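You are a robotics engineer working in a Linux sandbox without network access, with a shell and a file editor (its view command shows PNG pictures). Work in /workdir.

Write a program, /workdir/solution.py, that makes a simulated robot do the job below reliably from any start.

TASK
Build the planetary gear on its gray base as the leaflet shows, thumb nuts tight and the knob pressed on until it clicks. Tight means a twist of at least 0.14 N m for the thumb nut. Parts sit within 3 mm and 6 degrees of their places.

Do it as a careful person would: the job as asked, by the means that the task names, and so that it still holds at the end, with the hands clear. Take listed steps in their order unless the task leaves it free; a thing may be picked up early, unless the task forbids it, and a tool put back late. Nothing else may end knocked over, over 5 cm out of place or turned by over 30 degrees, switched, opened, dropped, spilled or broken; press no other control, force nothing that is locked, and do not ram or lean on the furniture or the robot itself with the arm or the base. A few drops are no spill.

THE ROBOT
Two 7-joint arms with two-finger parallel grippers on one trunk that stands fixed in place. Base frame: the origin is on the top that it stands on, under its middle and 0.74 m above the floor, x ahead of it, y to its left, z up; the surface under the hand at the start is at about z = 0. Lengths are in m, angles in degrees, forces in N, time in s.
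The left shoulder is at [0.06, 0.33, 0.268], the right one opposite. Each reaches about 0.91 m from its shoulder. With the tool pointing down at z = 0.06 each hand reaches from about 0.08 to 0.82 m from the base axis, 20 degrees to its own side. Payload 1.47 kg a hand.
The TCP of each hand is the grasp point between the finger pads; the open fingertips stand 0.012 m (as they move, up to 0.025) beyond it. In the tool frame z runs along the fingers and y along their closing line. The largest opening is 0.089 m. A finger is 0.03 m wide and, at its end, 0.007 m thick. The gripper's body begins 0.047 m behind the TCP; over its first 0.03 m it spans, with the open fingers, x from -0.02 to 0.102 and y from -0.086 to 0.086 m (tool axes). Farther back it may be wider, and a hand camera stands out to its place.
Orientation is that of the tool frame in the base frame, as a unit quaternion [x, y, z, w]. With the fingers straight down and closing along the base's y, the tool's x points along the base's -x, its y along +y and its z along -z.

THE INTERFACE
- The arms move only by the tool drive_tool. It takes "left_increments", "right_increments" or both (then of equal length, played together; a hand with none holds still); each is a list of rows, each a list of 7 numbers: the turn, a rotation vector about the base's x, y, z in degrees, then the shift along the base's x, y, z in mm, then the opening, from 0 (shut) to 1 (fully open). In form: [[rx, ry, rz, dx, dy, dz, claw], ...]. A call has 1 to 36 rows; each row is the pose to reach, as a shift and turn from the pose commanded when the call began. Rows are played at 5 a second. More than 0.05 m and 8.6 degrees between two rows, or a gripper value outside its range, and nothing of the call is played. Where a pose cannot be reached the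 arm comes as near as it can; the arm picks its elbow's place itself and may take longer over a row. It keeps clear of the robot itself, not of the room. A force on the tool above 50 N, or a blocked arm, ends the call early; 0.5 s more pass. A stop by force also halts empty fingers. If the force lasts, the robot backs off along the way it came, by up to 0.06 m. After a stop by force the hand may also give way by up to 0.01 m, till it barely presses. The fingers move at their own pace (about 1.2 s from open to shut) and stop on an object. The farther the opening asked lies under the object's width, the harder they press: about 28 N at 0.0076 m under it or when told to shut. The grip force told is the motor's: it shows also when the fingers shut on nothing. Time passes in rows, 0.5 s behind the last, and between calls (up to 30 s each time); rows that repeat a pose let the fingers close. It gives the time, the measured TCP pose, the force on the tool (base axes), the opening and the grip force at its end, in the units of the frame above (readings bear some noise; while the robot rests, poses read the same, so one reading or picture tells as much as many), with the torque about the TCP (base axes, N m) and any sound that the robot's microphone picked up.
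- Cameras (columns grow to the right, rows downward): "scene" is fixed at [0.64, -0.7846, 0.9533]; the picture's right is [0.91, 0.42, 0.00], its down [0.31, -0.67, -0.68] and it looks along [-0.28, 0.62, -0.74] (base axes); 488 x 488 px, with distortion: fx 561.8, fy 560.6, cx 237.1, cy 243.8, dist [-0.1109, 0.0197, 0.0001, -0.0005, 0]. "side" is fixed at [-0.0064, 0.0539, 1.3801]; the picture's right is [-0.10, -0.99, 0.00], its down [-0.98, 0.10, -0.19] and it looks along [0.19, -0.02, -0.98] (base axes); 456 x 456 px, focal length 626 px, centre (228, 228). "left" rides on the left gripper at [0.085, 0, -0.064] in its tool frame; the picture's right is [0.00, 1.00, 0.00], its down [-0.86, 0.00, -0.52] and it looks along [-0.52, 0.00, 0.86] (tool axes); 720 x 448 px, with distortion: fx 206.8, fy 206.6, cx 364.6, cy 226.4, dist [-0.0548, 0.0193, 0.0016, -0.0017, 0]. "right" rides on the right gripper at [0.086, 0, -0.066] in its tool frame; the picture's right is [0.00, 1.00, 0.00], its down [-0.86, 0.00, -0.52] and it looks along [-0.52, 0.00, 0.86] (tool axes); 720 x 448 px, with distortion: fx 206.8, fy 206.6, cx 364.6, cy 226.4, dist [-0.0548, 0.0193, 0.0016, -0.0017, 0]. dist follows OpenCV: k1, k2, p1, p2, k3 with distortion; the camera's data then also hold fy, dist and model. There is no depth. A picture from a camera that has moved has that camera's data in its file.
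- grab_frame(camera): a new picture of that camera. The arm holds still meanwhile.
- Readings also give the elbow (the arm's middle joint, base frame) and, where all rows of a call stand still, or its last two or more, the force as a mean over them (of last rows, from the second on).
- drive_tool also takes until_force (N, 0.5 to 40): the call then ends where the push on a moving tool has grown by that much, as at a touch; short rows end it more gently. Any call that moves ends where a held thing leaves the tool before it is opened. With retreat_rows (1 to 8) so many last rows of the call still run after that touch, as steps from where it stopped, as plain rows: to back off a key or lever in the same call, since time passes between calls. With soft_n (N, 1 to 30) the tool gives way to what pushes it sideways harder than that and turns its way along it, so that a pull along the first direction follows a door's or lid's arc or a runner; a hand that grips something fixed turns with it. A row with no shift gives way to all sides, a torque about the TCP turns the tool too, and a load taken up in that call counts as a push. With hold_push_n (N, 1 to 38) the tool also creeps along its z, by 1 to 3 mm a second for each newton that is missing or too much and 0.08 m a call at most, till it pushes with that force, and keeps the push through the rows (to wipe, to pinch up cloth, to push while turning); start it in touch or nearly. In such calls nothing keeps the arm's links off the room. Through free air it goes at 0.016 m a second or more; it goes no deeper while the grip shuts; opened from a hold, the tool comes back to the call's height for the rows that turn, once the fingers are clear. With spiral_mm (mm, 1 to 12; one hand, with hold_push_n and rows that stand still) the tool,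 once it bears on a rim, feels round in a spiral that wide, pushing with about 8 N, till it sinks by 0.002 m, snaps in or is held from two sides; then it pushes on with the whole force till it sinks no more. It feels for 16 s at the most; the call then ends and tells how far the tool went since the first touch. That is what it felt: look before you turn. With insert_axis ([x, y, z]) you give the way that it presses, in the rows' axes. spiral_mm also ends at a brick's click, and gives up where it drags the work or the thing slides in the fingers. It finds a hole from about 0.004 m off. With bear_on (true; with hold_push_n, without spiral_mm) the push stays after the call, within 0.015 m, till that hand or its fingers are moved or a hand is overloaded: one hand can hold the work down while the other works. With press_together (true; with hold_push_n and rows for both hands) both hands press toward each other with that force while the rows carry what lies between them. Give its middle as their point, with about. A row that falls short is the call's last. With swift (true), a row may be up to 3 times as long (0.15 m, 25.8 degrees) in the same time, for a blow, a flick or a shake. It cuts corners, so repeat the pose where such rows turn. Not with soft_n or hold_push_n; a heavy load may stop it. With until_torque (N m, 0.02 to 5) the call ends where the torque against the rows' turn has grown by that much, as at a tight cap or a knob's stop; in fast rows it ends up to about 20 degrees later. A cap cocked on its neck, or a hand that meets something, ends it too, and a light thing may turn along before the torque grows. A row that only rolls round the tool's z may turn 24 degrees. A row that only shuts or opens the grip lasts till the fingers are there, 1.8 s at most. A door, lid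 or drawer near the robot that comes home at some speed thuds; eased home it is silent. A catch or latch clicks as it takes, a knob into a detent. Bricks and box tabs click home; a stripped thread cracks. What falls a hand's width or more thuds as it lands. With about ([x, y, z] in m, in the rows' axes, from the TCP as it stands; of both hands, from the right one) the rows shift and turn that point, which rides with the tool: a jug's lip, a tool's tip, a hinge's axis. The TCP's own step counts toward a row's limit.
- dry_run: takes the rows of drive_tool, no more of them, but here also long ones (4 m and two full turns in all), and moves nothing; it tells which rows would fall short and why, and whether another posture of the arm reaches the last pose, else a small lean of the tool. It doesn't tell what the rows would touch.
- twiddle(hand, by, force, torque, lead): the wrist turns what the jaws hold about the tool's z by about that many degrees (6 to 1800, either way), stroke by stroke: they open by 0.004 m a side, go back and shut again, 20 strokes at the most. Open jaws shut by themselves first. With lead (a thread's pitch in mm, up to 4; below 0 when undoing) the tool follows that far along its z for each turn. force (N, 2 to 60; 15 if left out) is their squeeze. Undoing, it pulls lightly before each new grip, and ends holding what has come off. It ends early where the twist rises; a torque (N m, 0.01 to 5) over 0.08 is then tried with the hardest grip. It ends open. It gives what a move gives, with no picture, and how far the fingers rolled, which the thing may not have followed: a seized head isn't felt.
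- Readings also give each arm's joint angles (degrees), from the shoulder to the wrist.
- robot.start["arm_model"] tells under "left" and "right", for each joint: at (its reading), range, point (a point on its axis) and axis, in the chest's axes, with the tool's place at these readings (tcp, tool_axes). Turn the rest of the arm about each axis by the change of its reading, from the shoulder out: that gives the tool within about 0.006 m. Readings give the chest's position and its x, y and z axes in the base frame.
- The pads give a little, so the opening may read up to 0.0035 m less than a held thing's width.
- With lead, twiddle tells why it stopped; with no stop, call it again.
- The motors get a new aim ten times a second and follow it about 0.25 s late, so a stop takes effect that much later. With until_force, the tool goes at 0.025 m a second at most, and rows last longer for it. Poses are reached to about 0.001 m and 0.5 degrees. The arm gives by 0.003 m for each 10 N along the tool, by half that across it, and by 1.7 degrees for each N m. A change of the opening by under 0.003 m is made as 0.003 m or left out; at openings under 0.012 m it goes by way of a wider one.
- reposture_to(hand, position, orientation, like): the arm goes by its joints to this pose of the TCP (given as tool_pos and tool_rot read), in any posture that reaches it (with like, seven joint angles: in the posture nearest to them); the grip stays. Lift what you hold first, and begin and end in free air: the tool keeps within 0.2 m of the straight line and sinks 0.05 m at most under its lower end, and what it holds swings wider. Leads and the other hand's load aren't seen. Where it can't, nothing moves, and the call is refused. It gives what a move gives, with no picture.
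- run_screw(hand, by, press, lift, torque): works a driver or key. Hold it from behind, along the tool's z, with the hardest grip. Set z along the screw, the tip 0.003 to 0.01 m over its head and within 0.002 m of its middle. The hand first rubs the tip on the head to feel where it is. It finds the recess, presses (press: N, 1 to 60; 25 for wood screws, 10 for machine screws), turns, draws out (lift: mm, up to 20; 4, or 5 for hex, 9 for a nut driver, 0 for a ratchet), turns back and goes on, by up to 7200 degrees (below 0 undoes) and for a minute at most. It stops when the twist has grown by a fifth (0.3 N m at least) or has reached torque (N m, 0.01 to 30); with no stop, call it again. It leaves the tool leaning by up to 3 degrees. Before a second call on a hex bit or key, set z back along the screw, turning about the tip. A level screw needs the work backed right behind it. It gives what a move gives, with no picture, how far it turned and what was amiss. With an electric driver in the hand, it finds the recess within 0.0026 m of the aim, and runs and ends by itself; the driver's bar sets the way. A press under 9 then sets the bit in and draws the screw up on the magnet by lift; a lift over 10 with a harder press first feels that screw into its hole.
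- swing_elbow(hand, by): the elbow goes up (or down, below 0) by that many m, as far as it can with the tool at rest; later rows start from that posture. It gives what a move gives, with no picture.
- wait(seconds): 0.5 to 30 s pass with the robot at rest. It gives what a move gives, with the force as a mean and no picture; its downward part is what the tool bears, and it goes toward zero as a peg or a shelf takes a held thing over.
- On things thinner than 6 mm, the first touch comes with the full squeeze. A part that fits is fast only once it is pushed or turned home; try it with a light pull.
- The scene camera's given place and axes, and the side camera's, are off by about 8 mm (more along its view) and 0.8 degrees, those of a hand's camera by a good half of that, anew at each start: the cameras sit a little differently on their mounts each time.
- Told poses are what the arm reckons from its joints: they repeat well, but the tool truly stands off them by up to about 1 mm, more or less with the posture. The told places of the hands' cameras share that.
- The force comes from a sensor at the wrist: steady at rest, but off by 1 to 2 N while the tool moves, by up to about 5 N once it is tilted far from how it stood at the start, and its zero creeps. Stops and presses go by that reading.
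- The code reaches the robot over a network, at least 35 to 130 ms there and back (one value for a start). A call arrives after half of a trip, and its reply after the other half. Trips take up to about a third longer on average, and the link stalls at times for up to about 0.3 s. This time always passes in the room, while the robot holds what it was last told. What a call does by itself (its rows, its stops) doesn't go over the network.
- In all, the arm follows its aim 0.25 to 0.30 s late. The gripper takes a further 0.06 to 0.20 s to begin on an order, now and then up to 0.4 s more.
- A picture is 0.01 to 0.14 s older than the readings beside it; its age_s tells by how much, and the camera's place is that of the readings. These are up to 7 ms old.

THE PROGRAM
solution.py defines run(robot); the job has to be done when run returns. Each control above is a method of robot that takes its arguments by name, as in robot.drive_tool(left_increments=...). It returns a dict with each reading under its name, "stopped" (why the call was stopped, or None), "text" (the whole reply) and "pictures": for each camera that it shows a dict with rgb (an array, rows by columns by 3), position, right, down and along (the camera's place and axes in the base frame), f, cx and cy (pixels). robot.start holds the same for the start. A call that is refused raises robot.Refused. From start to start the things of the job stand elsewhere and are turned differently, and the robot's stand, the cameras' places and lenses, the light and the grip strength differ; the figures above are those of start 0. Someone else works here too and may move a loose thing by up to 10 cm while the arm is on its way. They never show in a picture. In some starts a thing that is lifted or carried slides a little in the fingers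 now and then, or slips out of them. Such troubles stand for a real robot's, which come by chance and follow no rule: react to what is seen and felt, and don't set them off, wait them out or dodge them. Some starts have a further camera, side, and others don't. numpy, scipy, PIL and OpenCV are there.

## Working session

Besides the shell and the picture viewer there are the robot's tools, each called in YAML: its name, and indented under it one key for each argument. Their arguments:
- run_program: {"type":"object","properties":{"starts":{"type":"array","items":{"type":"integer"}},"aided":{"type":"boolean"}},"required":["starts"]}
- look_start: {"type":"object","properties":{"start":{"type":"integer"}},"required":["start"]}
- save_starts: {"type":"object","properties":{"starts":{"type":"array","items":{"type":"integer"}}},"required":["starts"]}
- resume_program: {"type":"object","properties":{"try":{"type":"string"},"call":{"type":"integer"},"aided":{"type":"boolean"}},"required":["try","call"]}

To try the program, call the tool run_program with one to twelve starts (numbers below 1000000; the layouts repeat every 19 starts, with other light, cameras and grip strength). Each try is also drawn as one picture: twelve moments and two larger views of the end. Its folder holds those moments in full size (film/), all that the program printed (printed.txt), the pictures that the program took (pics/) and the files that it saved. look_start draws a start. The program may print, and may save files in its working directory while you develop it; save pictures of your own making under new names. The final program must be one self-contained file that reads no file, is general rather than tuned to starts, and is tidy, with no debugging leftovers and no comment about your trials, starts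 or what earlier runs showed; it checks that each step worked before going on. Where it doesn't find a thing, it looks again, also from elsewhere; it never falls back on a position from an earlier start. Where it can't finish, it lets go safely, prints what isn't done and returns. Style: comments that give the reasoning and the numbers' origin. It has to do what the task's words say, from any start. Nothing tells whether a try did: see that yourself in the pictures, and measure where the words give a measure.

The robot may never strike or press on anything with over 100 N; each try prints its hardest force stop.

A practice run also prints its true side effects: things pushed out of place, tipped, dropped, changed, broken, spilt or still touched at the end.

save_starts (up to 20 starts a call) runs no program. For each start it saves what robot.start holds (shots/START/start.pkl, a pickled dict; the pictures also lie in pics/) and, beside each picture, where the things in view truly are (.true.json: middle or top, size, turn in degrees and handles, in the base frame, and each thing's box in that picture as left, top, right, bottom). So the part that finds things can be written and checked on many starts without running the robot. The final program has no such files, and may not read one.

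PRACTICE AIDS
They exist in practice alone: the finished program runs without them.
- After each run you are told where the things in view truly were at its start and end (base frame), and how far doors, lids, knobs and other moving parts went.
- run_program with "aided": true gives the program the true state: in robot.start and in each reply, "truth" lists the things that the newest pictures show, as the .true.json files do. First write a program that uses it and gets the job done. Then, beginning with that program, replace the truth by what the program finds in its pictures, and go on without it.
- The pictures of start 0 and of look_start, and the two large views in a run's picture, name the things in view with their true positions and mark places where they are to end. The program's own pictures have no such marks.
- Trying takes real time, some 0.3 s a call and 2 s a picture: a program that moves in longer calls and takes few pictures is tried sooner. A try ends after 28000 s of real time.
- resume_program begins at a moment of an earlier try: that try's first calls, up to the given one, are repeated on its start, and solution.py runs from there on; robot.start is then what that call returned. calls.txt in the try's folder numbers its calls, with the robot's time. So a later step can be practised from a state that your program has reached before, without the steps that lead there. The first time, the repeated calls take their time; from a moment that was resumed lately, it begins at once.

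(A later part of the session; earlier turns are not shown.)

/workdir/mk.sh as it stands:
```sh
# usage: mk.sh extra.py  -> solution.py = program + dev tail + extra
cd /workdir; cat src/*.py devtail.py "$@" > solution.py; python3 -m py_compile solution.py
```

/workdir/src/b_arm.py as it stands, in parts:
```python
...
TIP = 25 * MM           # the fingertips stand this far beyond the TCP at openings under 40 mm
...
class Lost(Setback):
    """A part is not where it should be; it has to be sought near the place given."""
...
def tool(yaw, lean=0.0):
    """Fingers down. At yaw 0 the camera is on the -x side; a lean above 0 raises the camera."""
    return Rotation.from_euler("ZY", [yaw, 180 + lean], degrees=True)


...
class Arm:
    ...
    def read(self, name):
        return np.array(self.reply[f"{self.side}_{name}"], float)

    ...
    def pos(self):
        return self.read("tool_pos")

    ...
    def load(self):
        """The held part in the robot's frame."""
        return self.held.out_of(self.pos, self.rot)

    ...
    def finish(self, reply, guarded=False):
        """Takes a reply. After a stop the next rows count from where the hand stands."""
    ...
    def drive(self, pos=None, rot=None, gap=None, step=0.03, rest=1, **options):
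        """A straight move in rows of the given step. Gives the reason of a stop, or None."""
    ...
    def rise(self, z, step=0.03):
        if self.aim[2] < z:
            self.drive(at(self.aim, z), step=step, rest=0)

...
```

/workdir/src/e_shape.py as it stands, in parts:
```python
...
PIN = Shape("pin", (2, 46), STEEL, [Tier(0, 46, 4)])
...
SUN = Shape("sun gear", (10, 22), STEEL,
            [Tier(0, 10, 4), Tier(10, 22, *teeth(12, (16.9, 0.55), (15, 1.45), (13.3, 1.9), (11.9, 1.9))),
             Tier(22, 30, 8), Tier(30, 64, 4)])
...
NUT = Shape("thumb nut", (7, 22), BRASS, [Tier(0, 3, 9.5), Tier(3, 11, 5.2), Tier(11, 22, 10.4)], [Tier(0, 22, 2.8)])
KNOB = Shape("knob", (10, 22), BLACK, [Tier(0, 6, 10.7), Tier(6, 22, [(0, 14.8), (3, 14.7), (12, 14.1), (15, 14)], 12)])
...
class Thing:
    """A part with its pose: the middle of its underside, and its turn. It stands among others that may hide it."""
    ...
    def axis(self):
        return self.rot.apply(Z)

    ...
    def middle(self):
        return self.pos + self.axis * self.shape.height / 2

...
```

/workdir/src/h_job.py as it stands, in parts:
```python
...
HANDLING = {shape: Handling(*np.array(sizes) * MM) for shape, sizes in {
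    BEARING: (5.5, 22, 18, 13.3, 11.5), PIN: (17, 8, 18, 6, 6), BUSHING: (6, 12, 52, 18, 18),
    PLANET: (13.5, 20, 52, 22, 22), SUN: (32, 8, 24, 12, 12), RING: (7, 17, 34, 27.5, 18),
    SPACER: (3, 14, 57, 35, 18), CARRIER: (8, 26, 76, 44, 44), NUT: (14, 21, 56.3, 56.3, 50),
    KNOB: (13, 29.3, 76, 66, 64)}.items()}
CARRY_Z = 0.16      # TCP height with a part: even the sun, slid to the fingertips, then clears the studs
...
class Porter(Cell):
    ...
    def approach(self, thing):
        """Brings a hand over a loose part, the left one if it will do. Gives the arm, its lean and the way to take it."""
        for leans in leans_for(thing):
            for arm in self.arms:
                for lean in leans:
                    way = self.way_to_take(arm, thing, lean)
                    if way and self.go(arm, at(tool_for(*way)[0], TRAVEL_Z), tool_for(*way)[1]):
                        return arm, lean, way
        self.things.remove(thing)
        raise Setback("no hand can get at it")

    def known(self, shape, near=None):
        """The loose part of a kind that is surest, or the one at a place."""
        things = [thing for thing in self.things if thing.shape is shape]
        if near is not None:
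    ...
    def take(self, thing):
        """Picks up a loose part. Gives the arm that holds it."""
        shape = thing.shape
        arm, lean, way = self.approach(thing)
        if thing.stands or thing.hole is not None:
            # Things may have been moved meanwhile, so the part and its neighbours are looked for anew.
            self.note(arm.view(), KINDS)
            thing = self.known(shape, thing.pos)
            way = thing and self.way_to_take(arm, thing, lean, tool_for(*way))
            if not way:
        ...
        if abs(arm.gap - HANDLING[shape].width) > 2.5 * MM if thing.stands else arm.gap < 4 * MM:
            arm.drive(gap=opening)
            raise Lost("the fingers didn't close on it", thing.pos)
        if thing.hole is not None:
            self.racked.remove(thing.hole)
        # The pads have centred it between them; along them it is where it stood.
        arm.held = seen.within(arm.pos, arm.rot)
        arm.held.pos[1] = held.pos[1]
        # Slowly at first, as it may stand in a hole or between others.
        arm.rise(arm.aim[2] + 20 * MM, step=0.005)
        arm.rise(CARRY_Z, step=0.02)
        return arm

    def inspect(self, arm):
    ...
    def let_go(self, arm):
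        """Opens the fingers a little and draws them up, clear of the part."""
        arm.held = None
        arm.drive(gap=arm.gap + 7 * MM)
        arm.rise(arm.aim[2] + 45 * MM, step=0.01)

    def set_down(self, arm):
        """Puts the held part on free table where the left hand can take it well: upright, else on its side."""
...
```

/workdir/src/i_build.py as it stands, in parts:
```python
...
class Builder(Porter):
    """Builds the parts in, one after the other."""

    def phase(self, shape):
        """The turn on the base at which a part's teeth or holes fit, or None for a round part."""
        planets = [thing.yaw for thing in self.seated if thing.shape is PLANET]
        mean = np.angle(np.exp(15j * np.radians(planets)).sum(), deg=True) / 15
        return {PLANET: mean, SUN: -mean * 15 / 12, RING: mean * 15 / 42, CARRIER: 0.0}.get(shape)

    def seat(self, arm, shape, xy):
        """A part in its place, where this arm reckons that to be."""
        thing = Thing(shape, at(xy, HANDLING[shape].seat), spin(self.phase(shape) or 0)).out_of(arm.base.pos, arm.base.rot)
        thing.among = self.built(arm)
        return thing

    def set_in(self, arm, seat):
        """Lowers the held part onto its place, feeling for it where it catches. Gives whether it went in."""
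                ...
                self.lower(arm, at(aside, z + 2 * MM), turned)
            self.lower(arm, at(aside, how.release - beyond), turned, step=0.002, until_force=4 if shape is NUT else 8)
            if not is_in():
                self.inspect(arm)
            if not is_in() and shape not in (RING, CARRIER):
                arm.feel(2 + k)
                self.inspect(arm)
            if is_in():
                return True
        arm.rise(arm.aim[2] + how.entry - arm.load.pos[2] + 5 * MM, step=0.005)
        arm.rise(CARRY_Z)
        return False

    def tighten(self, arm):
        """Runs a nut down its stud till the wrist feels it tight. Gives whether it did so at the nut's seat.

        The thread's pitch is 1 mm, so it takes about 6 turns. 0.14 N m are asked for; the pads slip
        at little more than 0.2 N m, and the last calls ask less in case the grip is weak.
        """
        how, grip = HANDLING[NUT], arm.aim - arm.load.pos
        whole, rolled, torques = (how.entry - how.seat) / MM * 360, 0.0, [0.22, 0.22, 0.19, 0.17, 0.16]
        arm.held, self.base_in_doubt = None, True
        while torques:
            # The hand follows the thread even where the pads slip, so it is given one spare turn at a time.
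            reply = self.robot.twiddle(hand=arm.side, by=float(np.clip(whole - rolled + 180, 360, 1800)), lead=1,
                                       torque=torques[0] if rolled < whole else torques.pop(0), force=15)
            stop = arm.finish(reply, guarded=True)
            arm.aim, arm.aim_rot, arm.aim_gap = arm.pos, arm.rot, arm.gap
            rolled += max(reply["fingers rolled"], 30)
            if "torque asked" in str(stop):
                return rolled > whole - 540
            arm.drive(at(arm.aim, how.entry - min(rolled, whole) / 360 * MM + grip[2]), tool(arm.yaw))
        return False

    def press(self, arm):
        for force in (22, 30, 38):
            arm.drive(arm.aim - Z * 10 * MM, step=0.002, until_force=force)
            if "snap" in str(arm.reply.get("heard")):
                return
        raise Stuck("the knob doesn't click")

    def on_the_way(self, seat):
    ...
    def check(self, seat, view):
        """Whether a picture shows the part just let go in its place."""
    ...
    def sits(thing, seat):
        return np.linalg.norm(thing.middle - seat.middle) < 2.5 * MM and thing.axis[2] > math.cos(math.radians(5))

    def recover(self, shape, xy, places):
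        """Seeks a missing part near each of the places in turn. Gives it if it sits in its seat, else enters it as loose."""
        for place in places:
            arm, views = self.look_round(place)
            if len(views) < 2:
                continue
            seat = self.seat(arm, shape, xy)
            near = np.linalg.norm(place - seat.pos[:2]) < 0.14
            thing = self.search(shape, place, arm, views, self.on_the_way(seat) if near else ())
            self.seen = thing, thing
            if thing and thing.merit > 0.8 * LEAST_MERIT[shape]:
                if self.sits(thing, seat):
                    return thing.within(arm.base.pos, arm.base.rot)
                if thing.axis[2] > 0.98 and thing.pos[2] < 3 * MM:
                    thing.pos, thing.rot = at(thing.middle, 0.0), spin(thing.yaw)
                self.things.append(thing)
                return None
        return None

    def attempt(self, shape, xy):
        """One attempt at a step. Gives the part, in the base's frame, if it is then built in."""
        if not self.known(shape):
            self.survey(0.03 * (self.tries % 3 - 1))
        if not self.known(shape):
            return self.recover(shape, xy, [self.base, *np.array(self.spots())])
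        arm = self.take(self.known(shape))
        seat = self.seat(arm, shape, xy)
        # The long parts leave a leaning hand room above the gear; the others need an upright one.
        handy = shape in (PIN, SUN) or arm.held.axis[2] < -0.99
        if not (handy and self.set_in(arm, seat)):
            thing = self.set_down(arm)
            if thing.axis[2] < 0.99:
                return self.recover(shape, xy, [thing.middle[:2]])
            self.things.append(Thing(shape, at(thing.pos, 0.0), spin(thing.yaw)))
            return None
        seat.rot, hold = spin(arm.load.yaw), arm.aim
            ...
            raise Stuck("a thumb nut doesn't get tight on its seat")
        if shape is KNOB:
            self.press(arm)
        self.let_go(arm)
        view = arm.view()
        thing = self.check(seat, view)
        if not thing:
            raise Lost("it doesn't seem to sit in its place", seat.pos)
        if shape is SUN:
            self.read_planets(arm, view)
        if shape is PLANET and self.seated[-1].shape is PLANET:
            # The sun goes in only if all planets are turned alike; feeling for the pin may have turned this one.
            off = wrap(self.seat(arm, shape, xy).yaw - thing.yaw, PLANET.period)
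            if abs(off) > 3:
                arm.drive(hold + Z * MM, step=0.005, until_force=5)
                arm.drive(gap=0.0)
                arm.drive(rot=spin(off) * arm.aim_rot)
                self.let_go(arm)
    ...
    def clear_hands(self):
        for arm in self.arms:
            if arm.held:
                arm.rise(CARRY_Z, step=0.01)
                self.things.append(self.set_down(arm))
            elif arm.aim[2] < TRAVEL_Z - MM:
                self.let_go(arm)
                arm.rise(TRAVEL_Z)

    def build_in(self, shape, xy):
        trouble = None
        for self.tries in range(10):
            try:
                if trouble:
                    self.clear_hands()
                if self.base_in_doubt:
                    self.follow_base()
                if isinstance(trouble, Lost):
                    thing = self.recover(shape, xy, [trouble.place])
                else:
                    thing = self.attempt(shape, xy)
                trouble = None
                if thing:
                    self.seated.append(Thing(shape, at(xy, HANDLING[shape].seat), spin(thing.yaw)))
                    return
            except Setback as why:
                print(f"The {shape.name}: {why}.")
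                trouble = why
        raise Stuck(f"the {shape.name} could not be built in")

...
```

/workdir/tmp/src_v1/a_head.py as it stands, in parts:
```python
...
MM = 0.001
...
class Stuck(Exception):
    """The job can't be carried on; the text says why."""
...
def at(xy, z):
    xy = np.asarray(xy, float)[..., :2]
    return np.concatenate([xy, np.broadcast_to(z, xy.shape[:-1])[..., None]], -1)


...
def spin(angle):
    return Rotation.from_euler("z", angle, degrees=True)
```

```bash
cd /workdir && python3 - <<'E'
p='src/h_job.py'; s=open(p).read()
s=s.replace('''"""Picks up a loose part. Gives the arm that holds it."""''','''"""Closes a hand on a loose part. Gives the arm that holds it."""''')
s=s.replace("""        # Slowly at first, as it may stand in a hole or between others.
        arm.rise(arm.aim[2] + 20 * MM, step=0.005)
        arm.rise(CARRY_Z, step=0.02)
        return arm
""","""        return arm

    def lift(self, arm):
        \"\"\"Slowly at first, as the part may stand in a hole or between others.\"\"\"
        arm.rise(min(arm.aim[2] + 20 * MM, CARRY_Z), step=0.005)
        arm.rise(CARRY_Z, step=0.02)
""")
open(p,'w').write(s)

p='src/i_build.py'; s=open(p).read()
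a=s.index("    def tighten("); b=s.index("    def press(")
s=s[:a]+'''    def tighten(self, arm):
        """Runs a nut down its stud till the wrist feels it tight. Gives whether it did.

        The thread's pitch is 1 mm, so it takes about 6 turns. 0.14 N m are asked for; the pads slip
        at little more than 0.2 N m, and the last calls ask less in case the grip is weak.
        """
        how, torques = HANDLING[NUT], [0.22, 0.22, 0.22, 0.19, 0.17, 0.16]
        way = min(arm.load.pos[2], how.entry) - how.seat
        arm.held, self.base_in_doubt = None, True
        while torques:
            # The hand follows the thread even where the pads slip, so it is given one spare turn at a time.
            reply = self.robot.twiddle(hand=arm.side, by=float(np.clip(way / MM * 360 + 180, 360, 1800)), lead=1,
                                       torque=torques[0] if way > 0 else torques.pop(0), force=15)
            stop = arm.finish(reply, guarded=True)
            arm.aim, arm.aim_rot, arm.aim_gap = arm.pos, arm.rot, arm.gap
            if "torque asked" in str(stop):
                return True
            way -= max(reply["fingers rolled"], 180) / 360 * MM
            arm.drive(at(arm.aim, how.seat + max(way, 0) + how.tip + TIP), tool(arm.yaw))
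        return False

'''+s[b:]
a=s.index("        # The long parts leave a leaning"); b=s.index("        if shape is SUN:\n            self.read_planets")
s=s[:a]+'''        # A nut or the knob that is already on its shaft may cling to it, and is only driven home.
        if shape not in (NUT, KNOB) or np.linalg.norm((arm.load.pos - seat.pos)[:2]) > 3 * MM:
            self.lift(arm)
            # The long parts leave a leaning hand room above the gear; the others need an upright one.
            handy = shape in (PIN, SUN) or arm.held.axis[2] < -0.99
            if not (handy and self.set_in(arm, seat)):
                thing = self.set_down(arm)
                if thing.axis[2] < 0.99:
                    return self.recover(shape, xy, [thing.middle[:2]])
                self.things.append(Thing(shape, at(thing.pos, 0.0), spin(thing.yaw)))
                return None
        seat.rot, hold = spin(arm.load.yaw), arm.aim
        self.fast = self.tighten(arm) if shape is NUT else self.press(arm) if shape is KNOB else True
        self.let_go(arm)
        view = arm.view()
        thing = self.check(seat, view)
        if not (thing and self.fast):
            raise Lost("it doesn't seem to sit in its place", seat.pos)
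'''+s[b:]
s=s.replace('''    def press(self, arm):
''','''    def press(self, arm):
        """Presses the knob on, which takes about 18 N. Gives whether it clicked."""
''')
s=s.replace("""                return
        raise Stuck("the knob doesn't click")""","""                return True
        return False""")
s=s.replace("""                if self.sits(thing, seat):
                    return""","""                if self.sits(thing, seat) and (self.fast or shape not in (NUT, KNOB)):
                    return""")
s=s.replace("""        trouble = None
        for self.tries""","""        trouble, self.fast = None, False
        for self.tries""")
s=s.replace('''    """Builds the parts in, one after the other."""
''','''    """Builds the parts in, one after the other."""

    fast = False    # whether the present part, if it is a nut or the knob, was felt to be tight or heard to click
''')
s=s.replace("""        arm.rise(arm.aim[2] + how.entry - arm.load.pos[2] + 5 * MM, step=0.005)
        arm.rise(CARRY_Z)
""","""        self.lift(arm)
""")
s=s.replace("                arm.rise(CARRY_Z, step=0.01)\n","                self.lift(arm)\n")
open(p,'w').write(s)
E
sh mk.sh tmp/devrun.py; sed -n '/def attempt/,/def clear_hands/p' src/i_build.py
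```

```text
    def attempt(self, shape, xy):
        """One attempt at a step. Gives the part, in the base's frame, if it is then built in."""
        if not self.known(shape):
            self.survey(0.03 * (self.tries % 3 - 1))
        if not self.known(shape):
            return self.recover(shape, xy, [self.base, *np.array(self.spots())])
        arm = self.take(self.known(shape))
        seat = self.seat(arm, shape, xy)
        # A nut or the knob that is already on its shaft may cling to it, and is only driven home.
        if shape not in (NUT, KNOB) or np.linalg.norm((arm.load.pos - seat.pos)[:2]) > 3 * MM:
            self.lift(arm)
            # The long parts leave a leaning hand room above the gear; the others need an upright one.
            handy = shape in (PIN, SUN) or arm.held.axis[2] < -0.99
            if not (handy and self.set_in(arm, seat)):
                thing = self.set_down(arm)
                if thing.axis[2] < 0.99:
                    return self.recover(shape, xy, [thing.middle[:2]])
                self.things.append(Thing(shape, at(thing.pos, 0.0), spin(thing.yaw)))
                return None
        seat.rot, hold = spin(arm.load.yaw), arm.aim
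        self.fast = self.tighten(arm) if shape is NUT else self.press(arm) if shape is KNOB else True
        self.let_go(arm)
        view = arm.view()
        thing = self.check(seat, view)
        if not (thing and self.fast):
            raise Lost("it doesn't seem to sit in its place", seat.pos)
        if shape is SUN:
            self.read_planets(arm, view)
        if shape is PLANET and self.seated[-1].shape is PLANET:
            # The sun goes in only if all planets are turned alike; feeling for the pin may have turned this one.
            off = wrap(self.seat(arm, shape, xy).yaw - thing.yaw, PLANET.period)
            if abs(off) > 3:
                arm.drive(hold + Z * MM, step=0.005, until_force=5)
                arm.drive(gap=0.0)
                arm.drive(rot=spin(off) * arm.aim_rot)
                self.let_go(arm)
                thing = self.check(seat, arm.view()) or thing
        return thing.within(arm.base.pos, arm.base.rot)

    def clear_hands(self):
```

run_program:
  starts: [47,48,49,50]
  aided: true

```text
start 47: the program ran to its end; ended at 1176 s after 540 calls; force stops 0; side effects: none; picture: runs/032_start47/film.png
truly, at the start (base frame, m): ball bearing middle [0.3, 0.102, 0.006], turned -54.0 degrees; planet pin middle [0.432, 0.245, 0.029], turned -90.0 degrees; flanged bushing middle [0.499, 0.439, 0.01], turned -105.0 degrees; planet gear middle [0.179, 0.376, 0.01], turned 38.0 degrees; tall spacer middle [0.461, 0.362, 0.013], turned 92.0 degrees; planet pin middle [0.432, 0.205, 0.029], turned -90.0 degrees; flanged bushing middle [0.212, 0.066, 0.01], turned -104.0 degrees; planet gear middle [0.192, 0.227, 0.01], turned -92.0 degrees; tall spacer middle [0.495, 0.476, 0.013], turned -13.0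 degrees; planet pin middle [0.433, 0.165, 0.029], turned -90.0 degrees; flanged bushing middle [0.516, 0.11, 0.01], turned -77.0 degrees; planet gear middle [0.209, 0.008, 0.01], turned -18.0 degrees; tall spacer middle [0.364, 0.182, 0.013], turned -90.0 degrees; sun gear middle [0.325, 0.049, 0.032], turned -13.0 degrees; ring gear middle [0.111, 0.53, 0.009], turned -52.0 degrees; carrier plate middle [0.489, 0.628, 0.009], turned -130.0 degrees
truly, at the end (base frame, m): ball bearing middle [0.315, 0.38, 0.017], turned -14.0 degrees; planet pin middle [0.298, 0.351, 0.029], turned 52.0 degrees; flanged bushing middle [0.298, 0.351, 0.028], turned -145.0 degrees; planet gear middle [0.298, 0.409, 0.032], turned 106.0 degrees; tall spacer middle [0.461, 0.362, 0.013], turned 92.0 degrees; planet pin middle [0.298, 0.409, 0.029], turned -82.0 degrees; flanged bushing middle [0.298, 0.409, 0.028], turned -16.0 degrees; planet gear middle [0.297, 0.35, 0.032], turned 179.0 degrees; tall spacer middle [0.495, 0.476, 0.013], turned -13.0 degrees; planet pin middle [0.349, 0.38, 0.029], turned -69.0 degrees; flanged bushing middle [0.348, 0.38, 0.028], turned 8.0 degrees; planet gear middle [0.348, 0.38, 0.032], turned 108.0 degrees; tall spacer middle [0.364, 0.182, 0.013], turned -90.0 degrees; sun gear middle [0.358, -0.034, 0.027], turned -6.0 degrees; ring gear middle [0.111, 0.53, 0.009], turned -52.0 degrees; carrier plate middle [0.489, 0.628, 0.009], turned -130.0 degrees
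The sun gear: it is no longer where it was seen.
The sun gear: it is no longer where it was seen.
The sun gear: it is no longer where it was seen.
The sun gear: it is no longer where it was seen.
The sun gear: it is no longer where it was seen.
Stopped: the sun gear could not be built in. Not done: sun gear, ring gear, spacer, spacer

start 48: the program ran to its end; ended at 1393 s after 595 calls; force stops 0; side effects: none; picture: runs/032_start48/film.png
truly, at the start (base frame, m): ball bearing middle [0.479, -0.084, 0.006], turned -148.0 degrees; planet pin middle [0.37, -0.023, 0.029], turned -78.0 degrees; flanged bushing middle [0.307, -0.062, 0.01], turned -76.0 degrees; planet gear middle [0.45, 0.155, 0.01], turned 82.0 degrees; tall spacer middle [0.271, -0.123, 0.013], turned -125.0 degrees; planet pin middle [0.378, -0.063, 0.029], turned -78.0 degrees; flanged bushing middle [0.521, 0.028, 0.01], turned -17.0 degrees; planet gear middle [0.151, 0.03, 0.01], turned -107.0 degrees; tall spacer middle [0.285, -0.23, 0.013], turned -165.0 degrees; planet pin middle [0.386, -0.102, 0.029], turned -78.0 degrees; flanged bushing middle [0.212, 0.017, 0.01], turned -157.0 degrees; planet gear middle [0.218, -0.139, 0.01], turned 164.0 degrees; tall spacer middle [0.607, -0.142, 0.013], turned -94.0 degrees; sun gear middle [0.44, -0.247, 0.032], turned 138.0 degrees; ring gear middle [0.299, 0.434, 0.009], turned -50.0 degrees; carrier plate middle [0.483, 0.469, 0.009], turned 130.0 degrees
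truly, at the end (base frame, m): ball bearing middle [0.314, 0.179, 0.017], turned -165.0 degrees; planet pin middle [0.298, 0.15, 0.029], turned -67.0 degrees; flanged bushing middle [0.298, 0.208, 0.028], turned 5.0 degrees; planet gear middle [0.348, 0.179, 0.032], turned 58.0 degrees; tall spacer middle [0.334, 0.146, 0.031], turned -102.0 degrees; planet pin middle [0.298, 0.208, 0.029], turned 52.0 degrees; flanged bushing middle [0.298, 0.15, 0.028], turned 0.0 degrees; planet gear middle [0.297, 0.15, 0.032], turned -111.0 degrees; tall spacer middle [0.276, 0.18, 0.031], turned -115.0 degrees; planet pin middle [0.348, 0.179, 0.029], turned -119.0 degrees; planet gear middle [0.298, 0.208, 0.032], turned -114.0 degrees; tall spacer middle [0.334, 0.212, 0.031], turned -14.0 degrees; sun gear middle [0.314, 0.179, 0.044], turned 167.0 degrees; ring gear middle [0.315, 0.18, 0.027], turned -143.0 degrees; carrier plate middle [0.316, 0.176, 0.052], turned 30.0 degrees; thumb nut middle [0.333, 0.146, 0.061], turned -23.0 degrees
The planetary gear is built.

start 49: the program ran to its end; ended at 1207 s after 458 calls; force stops 0; side effects: none; picture: runs/032_start49/film.png
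truly, at the start (base frame, m): ball bearing middle [0.521, -0.15, 0.006], turned 134.0 degrees; planet pin middle [0.393, 0.02, 0.029], turned -86.0 degrees; flanged bushing middle [0.53, -0.004, 0.01], turned 89.0 degrees; planet gear middle [0.305, -0.081, 0.01], turned 88.0 degrees; tall spacer middle [0.324, 0.032, 0.013], turned -160.0 degrees; planet pin middle [0.396, -0.02, 0.029], turned -86.0 degrees; flanged bushing middle [0.542, 0.152, 0.01], turned 11.0 degrees; planet gear middle [0.468, -0.054, 0.01], turned -71.0 degrees; tall spacer middle [0.306, -0.168, 0.013], turned 69.0 degrees; planet pin middle [0.399, -0.06, 0.029], turned -86.0 degrees; flanged bushing middle [0.111, -0.087, 0.01], turned 7.0 degrees; planet gear middle [0.178, 0.125, 0.01], turned 149.0 degrees; tall spacer middle [0.174, -0.155, 0.013], turned 127.0 degrees; sun gear middle [0.218, -0.037, 0.032], turned -172.0 degrees; ring gear middle [0.184, 0.464, 0.009], turned -96.0 degrees; carrier plate middle [0.378, 0.466, 0.009], turned -104.0 degrees
truly, at the end (base frame, m): ball bearing middle [0.315, 0.181, 0.017], turned 135.0 degrees; planet pin middle [0.298, 0.152, 0.029], turned -72.0 degrees; flanged bushing middle [0.298, 0.21, 0.028], turned 144.0 degrees; planet gear middle [0.298, 0.21, 0.032], turned 143.0 degrees; tall spacer middle [0.334, 0.148, 0.031], turned -143.0 degrees; planet pin middle [0.298, 0.21, 0.029], turned -19.0 degrees; flanged bushing middle [0.298, 0.152, 0.028], turned 40.0 degrees; planet gear middle [0.298, 0.152, 0.032], turned -75.0 degrees; tall spacer middle [0.334, 0.214, 0.031], turned 142.0 degrees; planet pin middle [0.348, 0.181, 0.029], turned -118.0 degrees; flanged bushing middle [0.348, 0.181, 0.028], turned 24.0 degrees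; planet gear middle [0.348, 0.18, 0.032], turned 137.0 degrees; tall spacer middle [0.277, 0.181, 0.031], turned 171.0 degrees; sun gear middle [0.315, 0.181, 0.044], turned -147.0 degrees; ring gear middle [0.314, 0.18, 0.027], turned 110.0 degrees; carrier plate middle [0.316, 0.184, 0.052], turned 150.0 degrees
The planetary gear is built.

start 50: the program ran to its end; ended at 1389 s after 534 calls; force stops 0; side effects: none; picture: runs/032_start50/film.png
truly, at the start (base frame, m): ball bearing middle [0.216, -0.044, 0.006], turned -77.0 degrees; planet pin middle [0.379, 0.032, 0.029], turned -94.0 degrees; flanged bushing middle [0.46, 0.208, 0.01], turned 2.0 degrees; planet gear middle [0.475, -0.082, 0.01], turned 57.0 degrees; tall spacer middle [0.244, -0.218, 0.013], turned -75.0 degrees; planet pin middle [0.376, -0.008, 0.029], turned -94.0 degrees; flanged bushing middle [0.443, 0.078, 0.01], turned 27.0 degrees; planet gear middle [0.155, 0.188, 0.01], turned -137.0 degrees; tall spacer middle [0.442, 0.251, 0.013], turned -165.0 degrees; planet pin middle [0.373, -0.048, 0.029], turned -94.0 degrees; flanged bushing middle [0.201, 0.033, 0.01], turned 56.0 degrees; planet gear middle [0.41, -0.225, 0.01], turned 129.0 degrees; tall spacer middle [0.268, 0.051, 0.013], turned -17.0 degrees; sun gear middle [0.3, -0.123, 0.032], turned 111.0 degrees; ring gear middle [0.305, 0.447, 0.009], turned 178.0 degrees; carrier plate middle [0.468, 0.427, 0.009], turned 84.0 degrees
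truly, at the end (base frame, m): ball bearing middle [0.315, 0.181, 0.017], turned -75.0 degrees; planet pin middle [0.298, 0.152, 0.029], turned -84.0 degrees; flanged bushing middle [0.349, 0.181, 0.028], turned -43.0 degrees; planet gear middle [0.299, 0.152, 0.032], turned 73.0 degrees; tall spacer middle [0.334, 0.214, 0.031], turned 3.0 degrees; planet pin middle [0.299, 0.21, 0.029], turned -18.0 degrees; flanged bushing middle [0.299, 0.21, 0.028], turned 60.0 degrees; planet gear middle [0.299, 0.21, 0.032], turned 24.0 degrees; tall spacer middle [0.334, 0.148, 0.031], turned 169.0 degrees; planet pin middle [0.349, 0.181, 0.029], turned -137.0 degrees; flanged bushing middle [0.298, 0.152, 0.028], turned 81.0 degrees; planet gear middle [0.349, 0.181, 0.032], turned 119.0 degrees; tall spacer middle [0.277, 0.181, 0.031], turned -10.0 degrees; sun gear middle [0.315, 0.181, 0.044], turned 148.0 degrees; ring gear middle [0.316, 0.181, 0.027], turned 103.0 degrees; carrier plate middle [0.317, 0.179, 0.052], turned 30.0 degrees
The ring gear: it is no longer where it was seen.
The spacer: it doesn't seem to sit in its place.
The planetary gear is built.
```

```bash
cd /workdir && grep -n '^#' runs/032_start47/log.txt | sed -n '/#F sun/,$p' | cut -c1-200 | head -30; echo; for s in 48 49 50; do echo == $s; grep -E 'twid|#C (thum|knob|carr)|#B (now|start)|heard|#S|^##' runs/032_start$s/log.txt | sed -E "s/F\[.*g[0-9.]+ //; s/'lead': 1, //; s/, 'force': 15//" | cut -c1-200; done
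```

```text
571:#F sun gear sun[181 -143]28
575:## The sun gear: it is no longer where it was seen.
587:#S sun  pic 150 at [181 -143] 4 views 482s [239.4 -118.6 19.3] tilt 97 m0.27 TRUE [118.6 84.6 7.7] yaw -13 tilt 38
588:#F sun gear sun[208 -119]27
592:## The sun gear: it is no longer where it was seen.
604:#S sun  pic 155 at [208 -119] 4 views 480s [238.7 -118.3 19.1] tilt 95 m0.28 TRUE [119.3 84.3 7.9] yaw 8 tilt 38
605:#F sun gear sun[207 -118]28
609:## The sun gear: it is no longer where it was seen.
621:#S sun  pic 160 at [207 -118] 4 views 495s [239.0 -157.9 19.8] tilt 95 m0.28 TRUE [119.0 123.9 7.2] yaw 11 tilt 38
622:#F sun gear sun[207 -158]28
626:## The sun gear: it is no longer where it was seen.
639:#S sun  pic 165 at [207 -158] 4 views 578s [236.8 -157.7 21.4] tilt 86 m0.30 TRUE [121.2 123.7 5.6] yaw -6 tilt 38
640:#F sun gear sun[205 -157]30
645:## The sun gear: it is no longer where it was seen.
646:## Stopped: the sun gear could not be built in. Not done: sun gear, ring gear, spacer, spacer, spacer, carrier, thumb nut, thumb nut, thumb nut, knob

== 48
#B start [312.9 179.3 0.0] 0.19
#C carr pic 136 [-0.1 -0.1 1.7] m0.54 [-0.1 -0.1 1.8] m0.54 ok yaw -0 TRUE [3.1 -2.3 0.5] yaw 30 tilt 0
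 491 twid l 842 [333.3 212.9 93.2] y-40.2 {'by': 1800.0, 'torque': 0.22}  [('fingers rolled', 1090.0), ('strokes', 7)]
 493 twid l 903 [332.4 213.3 89.5] y-40.5 {'by': 1357.9999999999975, 'torque': 0.22}  [('fingers rolled', 900.0), ('strokes', 6)]
 495 twid l 936 [332.9 213.3 88.7] y129.9 {'by': 457.99999999999756, 'torque': 0.22} STOP the twist at the wrist rose to the torque asked fo [('fingers rolled', 183.0), ('strokes', 4)]
#C thum pic 140 [-0.1 -0.1 -0.9] m0.55 [-0.1 -0.1 -0.9] m0.55 ok yaw 0 
#B now [312.7 179.0 0.0] -0.01
 524 twid l 1040 [275.8 180.5 93.6] y-60.7 {'by': 1800.0, 'torque': 0.22}  [('fingers rolled', 1110.0), ('strokes', 7)]
 526 twid l 1100 [276.3 179.6 89.5] y-60.8 {'by': 1337.9999999999973, 'torque': 0.22}  [('fingers rolled', 900.0), ('strokes', 6)]
 528 twid l 1126 [275.8 179.9 88.7] y3.3 {'by': 437.9999999999973, 'torque': 0.22} STOP the twist at the wrist rose to the torque asked fo [('fingers rolled', 139.0), ('strokes', 3)]
#C thum pic 150 [-0.0 -0.1 -0.1] m0.67 [-0.0 -0.1 -0.0] m0.67 ok yaw 0 
#B now [312.2 178.8 0.0] 0.13
 557 twid l 1237 [332.5 147.0 92.6] y-19.5 {'by': 1800.0, 'torque': 0.22}  [('fingers rolled', 1070.0), ('strokes', 7)]
 559 twid l 1298 [332.8 146.9 89.8] y-19.6 {'by': 1377.9999999999973, 'torque': 0.22}  [('fingers rolled', 900.0), ('strokes', 6)]
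 561 twid l 1341 [332.7 146.5 88.7] y166.0 {'by': 477.99999999999744, 'torque': 0.22} STOP the twist at the wrist rose to the torque asked fo [('fingers rolled', 210.0), ('strokes', 5)]
#C thum pic 160 [-0.0 -0.1 -0.4] m0.64 [-0.0 -0.1 -0.4] m0.64 ok yaw -0 
#B now [312.2 178.8 0.0] -0.00
 590 driv l 1385 [316.0 178.1 102.3] y150.0 {'until_force': 22} STOP the force on the tool changed by as much as was as [('heard', 'snap')]
#C knob pic 170 [-0.0 -0.1 -1.9] m0.54 [-0.0 -0.1 -1.9] m0.54 ok yaw -1 
## The planetary gear is built.
== 49
#B start [314.1 181.3 0.0] 0.21
#C carr pic 100 [-0.2 -0.0 2.2] m0.53 [-0.2 -0.0 2.2] m0.53 ok yaw 1 TRUE [1.9 2.7 0.5] yaw 30 tilt 0
 363 twid l 670 [333.6 213.2 91.5] y-40.1 {'by': 1800.0, 'torque': 0.22}  [('fingers rolled', 1090.0), ('strokes', 7)]
 365 twid l 733 [333.6 213.4 91.4] y-40.7 {'by': 1286.6948224893274, 'torque': 0.22}  [('fingers rolled', 900.0), ('strokes', 6)]
 367 twid l 767 [334.4 213.0 88.2] y130.1 {'by': 386.69482248932735, 'torque': 0.22} STOP the twist at the wrist rose to the torque asked fo [('fingers rolled', 182.0), ('strokes', 4)]
#C thum pic 104 [0.0 -0.0 -0.3] m0.59 [0.0 -0.0 -0.3] m0.59 ok yaw 0 
#B now [314.0 181.8 0.0] 0.19
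 393 twid l 866 [276.9 180.3 92.1] y-61.1 {'by': 1800.0, 'torque': 0.22}  [('fingers rolled', 1110.0), ('strokes', 7)]
 395 twid l 928 [276.6 180.6 88.9] y-51.3 {'by': 1266.771931742305, 'torque': 0.22}  [('fingers rolled', 890.0), ('strokes', 6)]
 397 twid l 962 [276.8 180.3 88.9] y123.4 {'by': 376.7719317423049, 'torque': 0.22} STOP the twist at the wrist rose to the torque asked fo [('fingers rolled', 182.0), ('strokes', 4)]
#C thum pic 112 [0.0 -0.0 0.5] m0.65 [0.0 -0.0 0.5] m0.65 ok yaw -0 
#B now [313.8 182.0 0.0] -0.03
 423 twid l 1064 [334.1 147.9 92.9] y-50.3 {'by': 1800.0, 'torque': 0.22}  [('fingers rolled', 1100.0), ('strokes', 7)]
 425 twid l 1125 [334.0 147.3 90.6] y-50.3 {'by': 1347.9999999999975, 'torque': 0.22}  [('fingers rolled', 900.0), ('strokes', 6)]
 427 twid l 1159 [334.2 147.2 88.6] y118.5 {'by': 447.9999999999976, 'torque': 0.22} STOP the twist at the wrist rose to the torque asked fo [('fingers rolled', 182.0), ('strokes', 4)]
#C thum pic 120 [0.1 0.0 -0.2] m0.75 [0.1 0.0 -0.2] m0.75 ok yaw -0 
#B now [314.0 182.2 0.0] 0.11
 453 driv l 1199 [314.9 181.5 102.0] y150.0 {'until_force': 22} STOP the force on the tool changed by as much as was as [('heard', 'snap')]
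#C knob pic 128 [-0.0 -0.0 -0.7] m0.65 [-0.0 -0.0 -0.7] m0.65 ok yaw -0 
## The planetary gear is built.
== 50
#B start [315.4 181.8 0.0] 0.24
## The ring gear: it is no longer where it was seen.
#S ring pic 90 at [305 449] 4 views 1s [339.2 500.6 9.2] tilt 0 m0.53 TRUE [-0.2 -1.6 -0.2] yaw -0 tilt 0
## The spacer: it doesn't seem to sit in its place.
#S spac pic 120 at [335 149] 4 views 30s [334.7 148.3 32.4] tilt 2 m0.46 TRUE [-0.7 -1.3 -1.4] yaw 0 tilt 0
#C carr pic 126 [0.1 -0.0 1.4] m0.47 [0.1 -0.0 1.5] m0.47 ok yaw -1 TRUE [1.6 -3.8 0.5] yaw 30 tilt 0
 435 twid l 865 [334.7 213.4 90.7] y-40.2 {'by': 1800.0, 'torque': 0.22}  [('fingers rolled', 1090.0), ('strokes', 7)]
 437 twid l 927 [334.6 213.4 88.7] y-40.4 {'by': 1249.7585112607965, 'torque': 0.22}  [('fingers rolled', 900.0), ('strokes', 6)]
 439 twid l 962 [334.6 214.0 89.2] y128.8 {'by': 360.0, 'torque': 0.22} STOP the twist at the wrist rose to the torque asked fo [('fingers rolled', 182.0), ('strokes', 4)]
#C thum pic 130 [0.1 0.1 -0.1] m0.56 [0.1 0.1 -0.0] m0.56 ok yaw 0 
#B now [315.5 182.3 0.0] 0.09
 465 twid l 1062 [277.5 182.0 93.5] y-61.4 {'by': 1800.0, 'torque': 0.22}  [('fingers rolled', 1110.0), ('strokes', 7)]
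 467 twid l 1124 [277.6 181.6 90.5] y-51.4 {'by': 1337.9999999999973, 'torque': 0.22}  [('fingers rolled', 890.0), ('strokes', 6)]
 469 twid l 1150 [277.9 181.2 89.7] y-1.9 {'by': 447.99999999999727, 'torque': 0.22} STOP the twist at the wrist rose to the torque asked fo [('fingers rolled', 143.0), ('strokes', 3)]
#C thum pic 138 [-0.0 0.3 0.1] m0.59 [-0.0 0.3 0.2] m0.60 ok yaw 0 
#B now [315.5 182.6 0.0] -0.17
 495 twid l 1250 [333.8 148.4 93.6] y-50.6 {'by': 1800.0, 'torque': 0.22}  [('fingers rolled', 1100.0), ('strokes', 7)]
 497 twid l 1313 [334.6 148.2 89.1] y-50.7 {'by': 1347.9999999999975, 'torque': 0.22}  [('fingers rolled', 900.0), ('strokes', 6)]
 499 twid l 1340 [334.9 148.3 89.4] y0.1 {'by': 447.9999999999976, 'torque': 0.22} STOP the twist at the wrist rose to the torque asked fo [('fingers rolled', 145.0), ('strokes', 3)]
#C thum pic 146 [-0.0 0.2 0.9] m0.59 [-0.0 0.2 0.9] m0.59 ok yaw 0 
#B now [315.8 182.9 0.0] 0.08
 528 driv l 1381 [316.9 181.1 102.6] y150.1 {'until_force': 22} STOP the force on the tool changed by as much as was as [('heard', 'snap')]
#C knob pic 156 [-0.0 -0.1 -1.3] m0.45 [-0.0 -0.1 -1.3] m0.45 ok yaw -2 
## The planetary gear is built.
```

View /workdir/runs/032_start49/film.png

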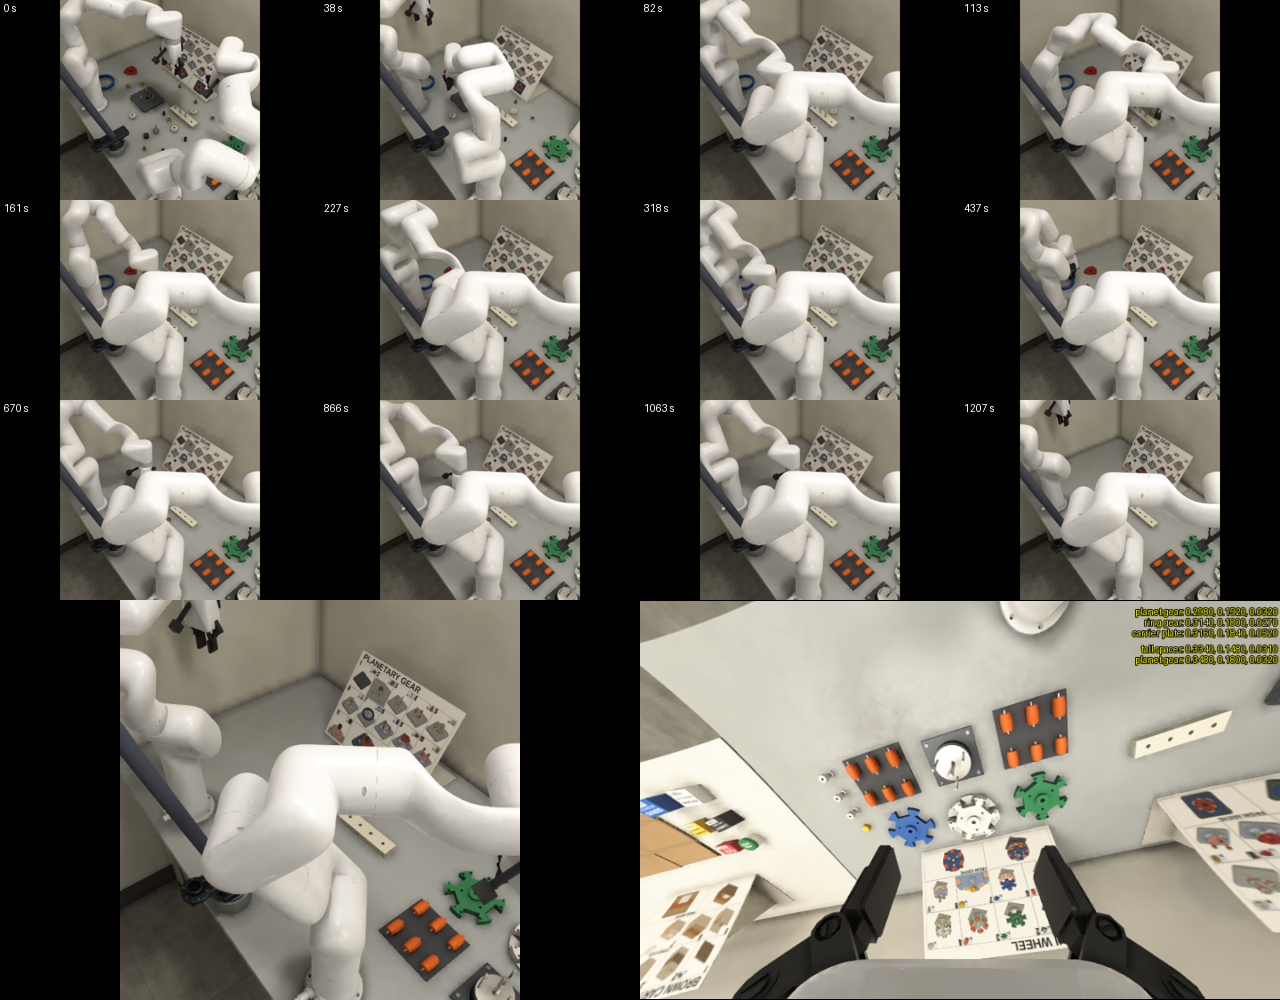

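```bash
cd /workdir && grep -n -m1 '#F bearing' runs/032_start47/log.txt | cut -c1-500; grep -n -E '^#F|^##|#S' runs/032_start47/log.txt | cut -c1-120 | head -24; sed -n '/#C plan/,$p' runs/032_start47/log.txt | tail -n +40 | grep -v 'pic#' | cut -c1-130 | sed -n '20,75p'
```

```text
68:#F bearing bea[300 100]78 rac[432 177]89 car[491 623]69 rin[111 528]63 pla[178 374]57 spa[461 360]73 bus[212 64]68 spa[364 181]72 pla[208 5]58 thu[372 248]69 spa[495 473]76 sun[324 48]56 thu[244 232]68 kno[493 204]64 bus[498 436]54 thu[312 555]61 bus[516 108]55 pla[191 225]44 pin[432 163]0 pin[432 203]0 pin[431 243]0
68:#F bearing bea[300 100]78 rac[432 177]89 car[491 623]69 rin[111 528]63 pla[178 374]57 spa[461 360]73 bus[212 64]68 sp
93:#F pin pin[432 163]0 pin[432 203]0 pin[431 243]0
138:#F pin pin[380 -140]0 pin[432 203]0 pin[431 243]0
144:## The pin: it is no longer where it was seen.
156:#S pin pic 48 at [380 -140] 4 views 6s [380.2 -142.9 23.0] tilt 2 m0.52 TRUE [0.8 1.9 -0.0] yaw 0 tilt 0
157:#F pin pin[380 -143]52 pin[432 203]0 pin[431 243]0
182:#F pin pin[432 203]0 pin[431 243]0
227:#F pin pin[381 -140]0 pin[431 241]0
253:#F pin pin[431 241]0
298:#F pin pin[380 -140]0
324:#F bushing bus[515 108]71 bus[212 64]68 bus[498 436]54
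345:#F bushing bus[212 64]68 bus[498 436]54
366:#F bushing bus[498 436]54
408:#F planet gear pla[209 6]61 pla[178 374]57 pla[191 225]44
434:#F planet gear pla[178 374]57 pla[191 225]44
452:#F planet gear pla[201 -141]0 pla[192 226]56
478:#F planet gear pla[192 226]56
495:#F planet gear pla[200 -140]0
561:#S sun  pic 141 at [315 378] 4 views 839s [382.6 260.1 16.5] tilt 105 m0.22 TRUE [-24.6 -294.1 10.5] yaw 12 tilt 38
570:#S sun  pic 145 at [185 -32] 4 views 361s [210.9 -143.4 70.2] tilt 68 m0.28 TRUE [147.1 109.4 -43.2] yaw -9 tilt 38
571:#F sun gear sun[181 -143]28
575:## The sun gear: it is no longer where it was seen.
587:#S sun  pic 150 at [181 -143] 4 views 482s [239.4 -118.6 19.3] tilt 97 m0.27 TRUE [118.6 84.6 7.7] yaw -13 tilt 38
588:#F sun gear sun[208 -119]27
#F planet gear pla[200 -140]0
 399 driv l 743 [201.2 -143.0 140.0] y120.1 F[-0.5 0.0 -0.8] T[-0.02 -0.07 0.01] g26.9   
 400 repo l 745 [200.5 -140.1 140.8] y-179.8 F[-0.4 0.0 -0.6] T[0.00 -0.06 0.00] g26.9   
 402 driv l 749 [199.8 -140.3 59.8] y179.5 F[-0.6 -0.1 -0.6] T[0.02 -0.08 0.00] g33.6   
 404 driv l 750 [200.1 -141.0 38.5] y179.1 F[-0.5 0.0 -0.5] T[0.01 -0.07 0.00] g33.6 {'until_force': 5}  
 405 driv l 752 [200.3 -141.2 38.7] y179.1 F[-0.4 0.0 -0.3] T[0.01 -0.07 0.00] g20.0   
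 406 driv l 754 [200.3 -140.8 58.6] y179.1 F[-0.5 -0.1 -0.7] T[0.01 -0.07 -0.01] g20.0   
 407 driv l 755 [200.4 -141.2 160.6] y179.1 F[-0.6 -0.1 -0.6] T[0.02 -0.08 -0.01] g20.0   
 408 repo l 758 [297.3 349.4 160.1] y-49.0 F[-0.4 -0.1 -0.6] T[0.04 -0.06 -0.01] g20.0   
 409 driv l 759 [298.0 348.0 120.2] y-49.7 F[-0.6 -0.2 -0.6] T[0.03 -0.08 0.00] g19.5   
#H plan pic 121 [0.1 0.1 -1.1] m0.21 [-0.0 -0.0 2.2] m0.26 took [0.0 0.0 0.0] TRUE [0.6 -0.2 0.5] yaw 6 tilt 0
#B 0.3 m0.63 True
 411 driv l 761 [297.1 349.4 94.4] y-49.2 F[-0.5 -0.1 -0.7] T[0.02 -0.07 0.00] g19.5 {'until_force': 4}  
 412 driv l 764 [298.1 348.7 75.6] y-49.2 F[-0.6 -0.2 -0.5] T[0.03 -0.08 0.00] g19.2 {'until_force': 8} STOP the force on the tool
#H plan pic 122 [-0.0 -0.1 1.1] m0.27 [-0.1 -0.1 1.2] m0.28 took [0.0 0.0 0.0] TRUE [-0.3 0.3 0.1] yaw 10 tilt 7
 414 driv l 782 [297.0 350.9 58.8] y-49.2 F[0.4 -0.4 6.5] T[0.00 -0.14 0.02] g18.9 {'hold_push_n': 8, 'spiral_mm': 2, 'insert_axis
#H plan pic 123 [0.0 0.0 -0.3] m0.15 [-0.0 -0.0 2.8] m0.29 took [-0.0 -0.0 2.8] TRUE [-0.3 0.5 1.9] yaw 12 tilt 0
 416 driv l 784 [296.6 350.9 58.7] y-49.2 F[-0.6 0.0 -0.5] T[0.00 -0.08 0.00] g26.4   
 417 driv l 786 [294.7 350.3 100.7] y-49.7 F[-0.7 0.0 -0.7] T[0.01 -0.10 0.00] g26.4   
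#C plan pic 124 [-0.1 -0.1 -2.1] m0.43 [-0.1 -0.1 -2.1] m0.43 ok yaw -12 TRUE [-0.8 2.1 0.0] yaw 12 tilt 0
 419 driv l 791 [294.7 350.6 57.3] y-49.7 F[-0.4 0.0 0.6] T[0.04 -0.11 0.00] g26.4 {'until_force': 5}  
 420 driv l 792 [295.3 351.1 58.1] y-49.7 F[1.7 1.3 1.3] T[0.05 -0.17 0.00] g19.2   
 421 driv l 794 [295.1 350.9 58.0] y-38.1 F[2.1 0.4 1.4] T[0.00 -0.19 -0.01] g19.2   
 422 driv l 795 [293.6 350.7 57.0] y-37.9 F[-1.0 0.5 1.1] T[0.05 -0.08 0.00] g26.4   
 423 driv l 797 [294.4 350.6 102.0] y-37.9 F[-0.6 -0.3 -0.5] T[0.05 -0.08 -0.01] g26.4   
#C plan pic 125 [-0.0 -0.1 -0.6] m0.20 [-0.1 -0.1 -1.1] m0.46 ok yaw 0 TRUE [-0.8 1.1 0.0] yaw -0 tilt 0
 425 driv l 800 [294.3 351.0 136.9] y-37.9 F[-0.9 0.1 -0.5] T[-0.01 -0.12 -0.01] g26.4   
 426 repo l 806 [155.1 -61.7 149.9] y-0.1 F[-0.8 -0.2 -0.9] T[0.05 -0.10 0.00] g26.4   
 428 repo l 808 [316.0 -61.3 149.4] y0.1 F[-0.8 -0.2 -0.6] T[0.03 -0.12 -0.01] g26.4   
 430 repo l 811 [469.2 -62.4 149.9] y0.1 F[-0.7 -0.1 -0.7] T[0.03 -0.10 0.00] g26.4   
 432 repo l 814 [470.3 156.9 150.2] y0.0 F[-0.7 0.1 -0.5] T[0.00 -0.10 0.00] g26.4   
 434 repo l 818 [314.8 158.7 150.0] y0.1 F[-0.8 -0.1 -0.7] T[0.03 -0.11 0.00] g26.4   
 436 repo l 820 [164.1 142.5 149.6] y0.0 F[-0.6 0.0 -0.5] T[0.02 -0.08 -0.01] g26.4   
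 438 repo l 827 [252.2 427.7 150.2] y0.0 F[-0.8 -0.1 -0.6] T[0.02 -0.11 0.00] g26.4   
 440 repo l 829 [315.5 377.8 150.1] y-0.1 F[-0.5 0.0 -0.5] T[0.01 -0.06 0.00] g26.4   
 442 repo l 837 [470.2 378.8 150.0] y14.9 F[-0.9 -0.2 -0.5] T[0.04 -0.12 0.00] g26.4   
 444 repo l 846 [469.9 598.1 149.9] y0.0 F[-0.8 0.0 -0.4] T[0.01 -0.11 -0.01] g26.4   
 446 repo l 848 [314.8 598.6 150.5] y-0.0 F[-0.4 0.1 -0.2] T[0.01 -0.06 0.00] g26.4   
 448 repo l 850 [154.6 598.5 150.3] y-0.0 F[-0.5 0.0 -0.3] T[0.02 -0.07 0.00] g26.4   
 450 repo l 856 [315.3 378.7 140.0] y55.5 F[-0.9 0.1 -0.3] T[-0.01 -0.12 -0.01] g26.4   
 452 repo l 858 [314.6 378.6 139.8] y145.8 F[-0.7 -0.1 -0.5] T[0.03 -0.09 0.00] g26.4   
 454 repo l 861 [314.4 378.5 140.2] y-124.3 F[-0.6 0.1 -0.2] T[0.00 -0.08 -0.01] g26.4   
 456 repo l 864 [314.6 378.8 139.7] y-34.3 F[-0.6 0.1 -0.3] T[0.00 -0.08 0.00] g26.4   
#S sun  pic 141 at [315 378] 4 views 839s [382.6 260.1 16.5] tilt 105 m0.22 TRUE [-24.6 -294.1 10.5] yaw 12 tilt 38
 458 repo l 900 [184.7 -31.4 140.7] y-26.1 F[-0.8 0.1 -0.4] T[0.01 -0.11 -0.01] g26.4   
 460 repo l 903 [184.8 -31.5 140.2] y63.9 F[-0.7 0.0 -0.6] T[0.02 -0.10 0.00] g26.4   
 462 repo l 905 [185.1 -31.1 139.7] y154.1 F[-0.7 0.0 -0.5] T[0.02 -0.10 0.00] g26.4   
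 464 repo l 908 [185.4 -31.3 139.7] y-116.1 F[-0.7 -0.1 -0.6] T[0.03 -0.10 0.00] g26.4   
#S sun  pic 145 at [185 -32] 4 views 361s [210.9 -143.4 70.2] tilt 68 m0.28 TRUE [147.1 109.4 -43.2] yaw -9 tilt 38
#F sun gear sun[181 -143]28
 466 repo l 944 [240.7 -143.2 139.7] y0.0 F[-0.9 0.6 -0.6] T[-0.03 0.00 0.08] g26.4   
 467 driv l 946 [240.4 -142.9 127.7] y0.1 F[-1.0 0.4 -0.4] T[-0.02 -0.03 0.05] g47.2   
## The sun gear: it is no longer where it was seen.
 469 driv l 947 [240.4 -142.9 127.7] y0.1 F[-0.9 0.3 -0.5] T[-0.01 -0.01 0.04] g54.4   
 470 driv l 948 [240.4 -143.0 172.8] y0.1 F[-1.0 0.4 -0.4] T[-0.01 -0.03 0.05] g54.4   
 471 repo l 950 [181.0 -143.1 140.1] y-30.9 F[-1.0 -0.3 -0.4] T[0.04 -0.14 0.00] g54.4   
```

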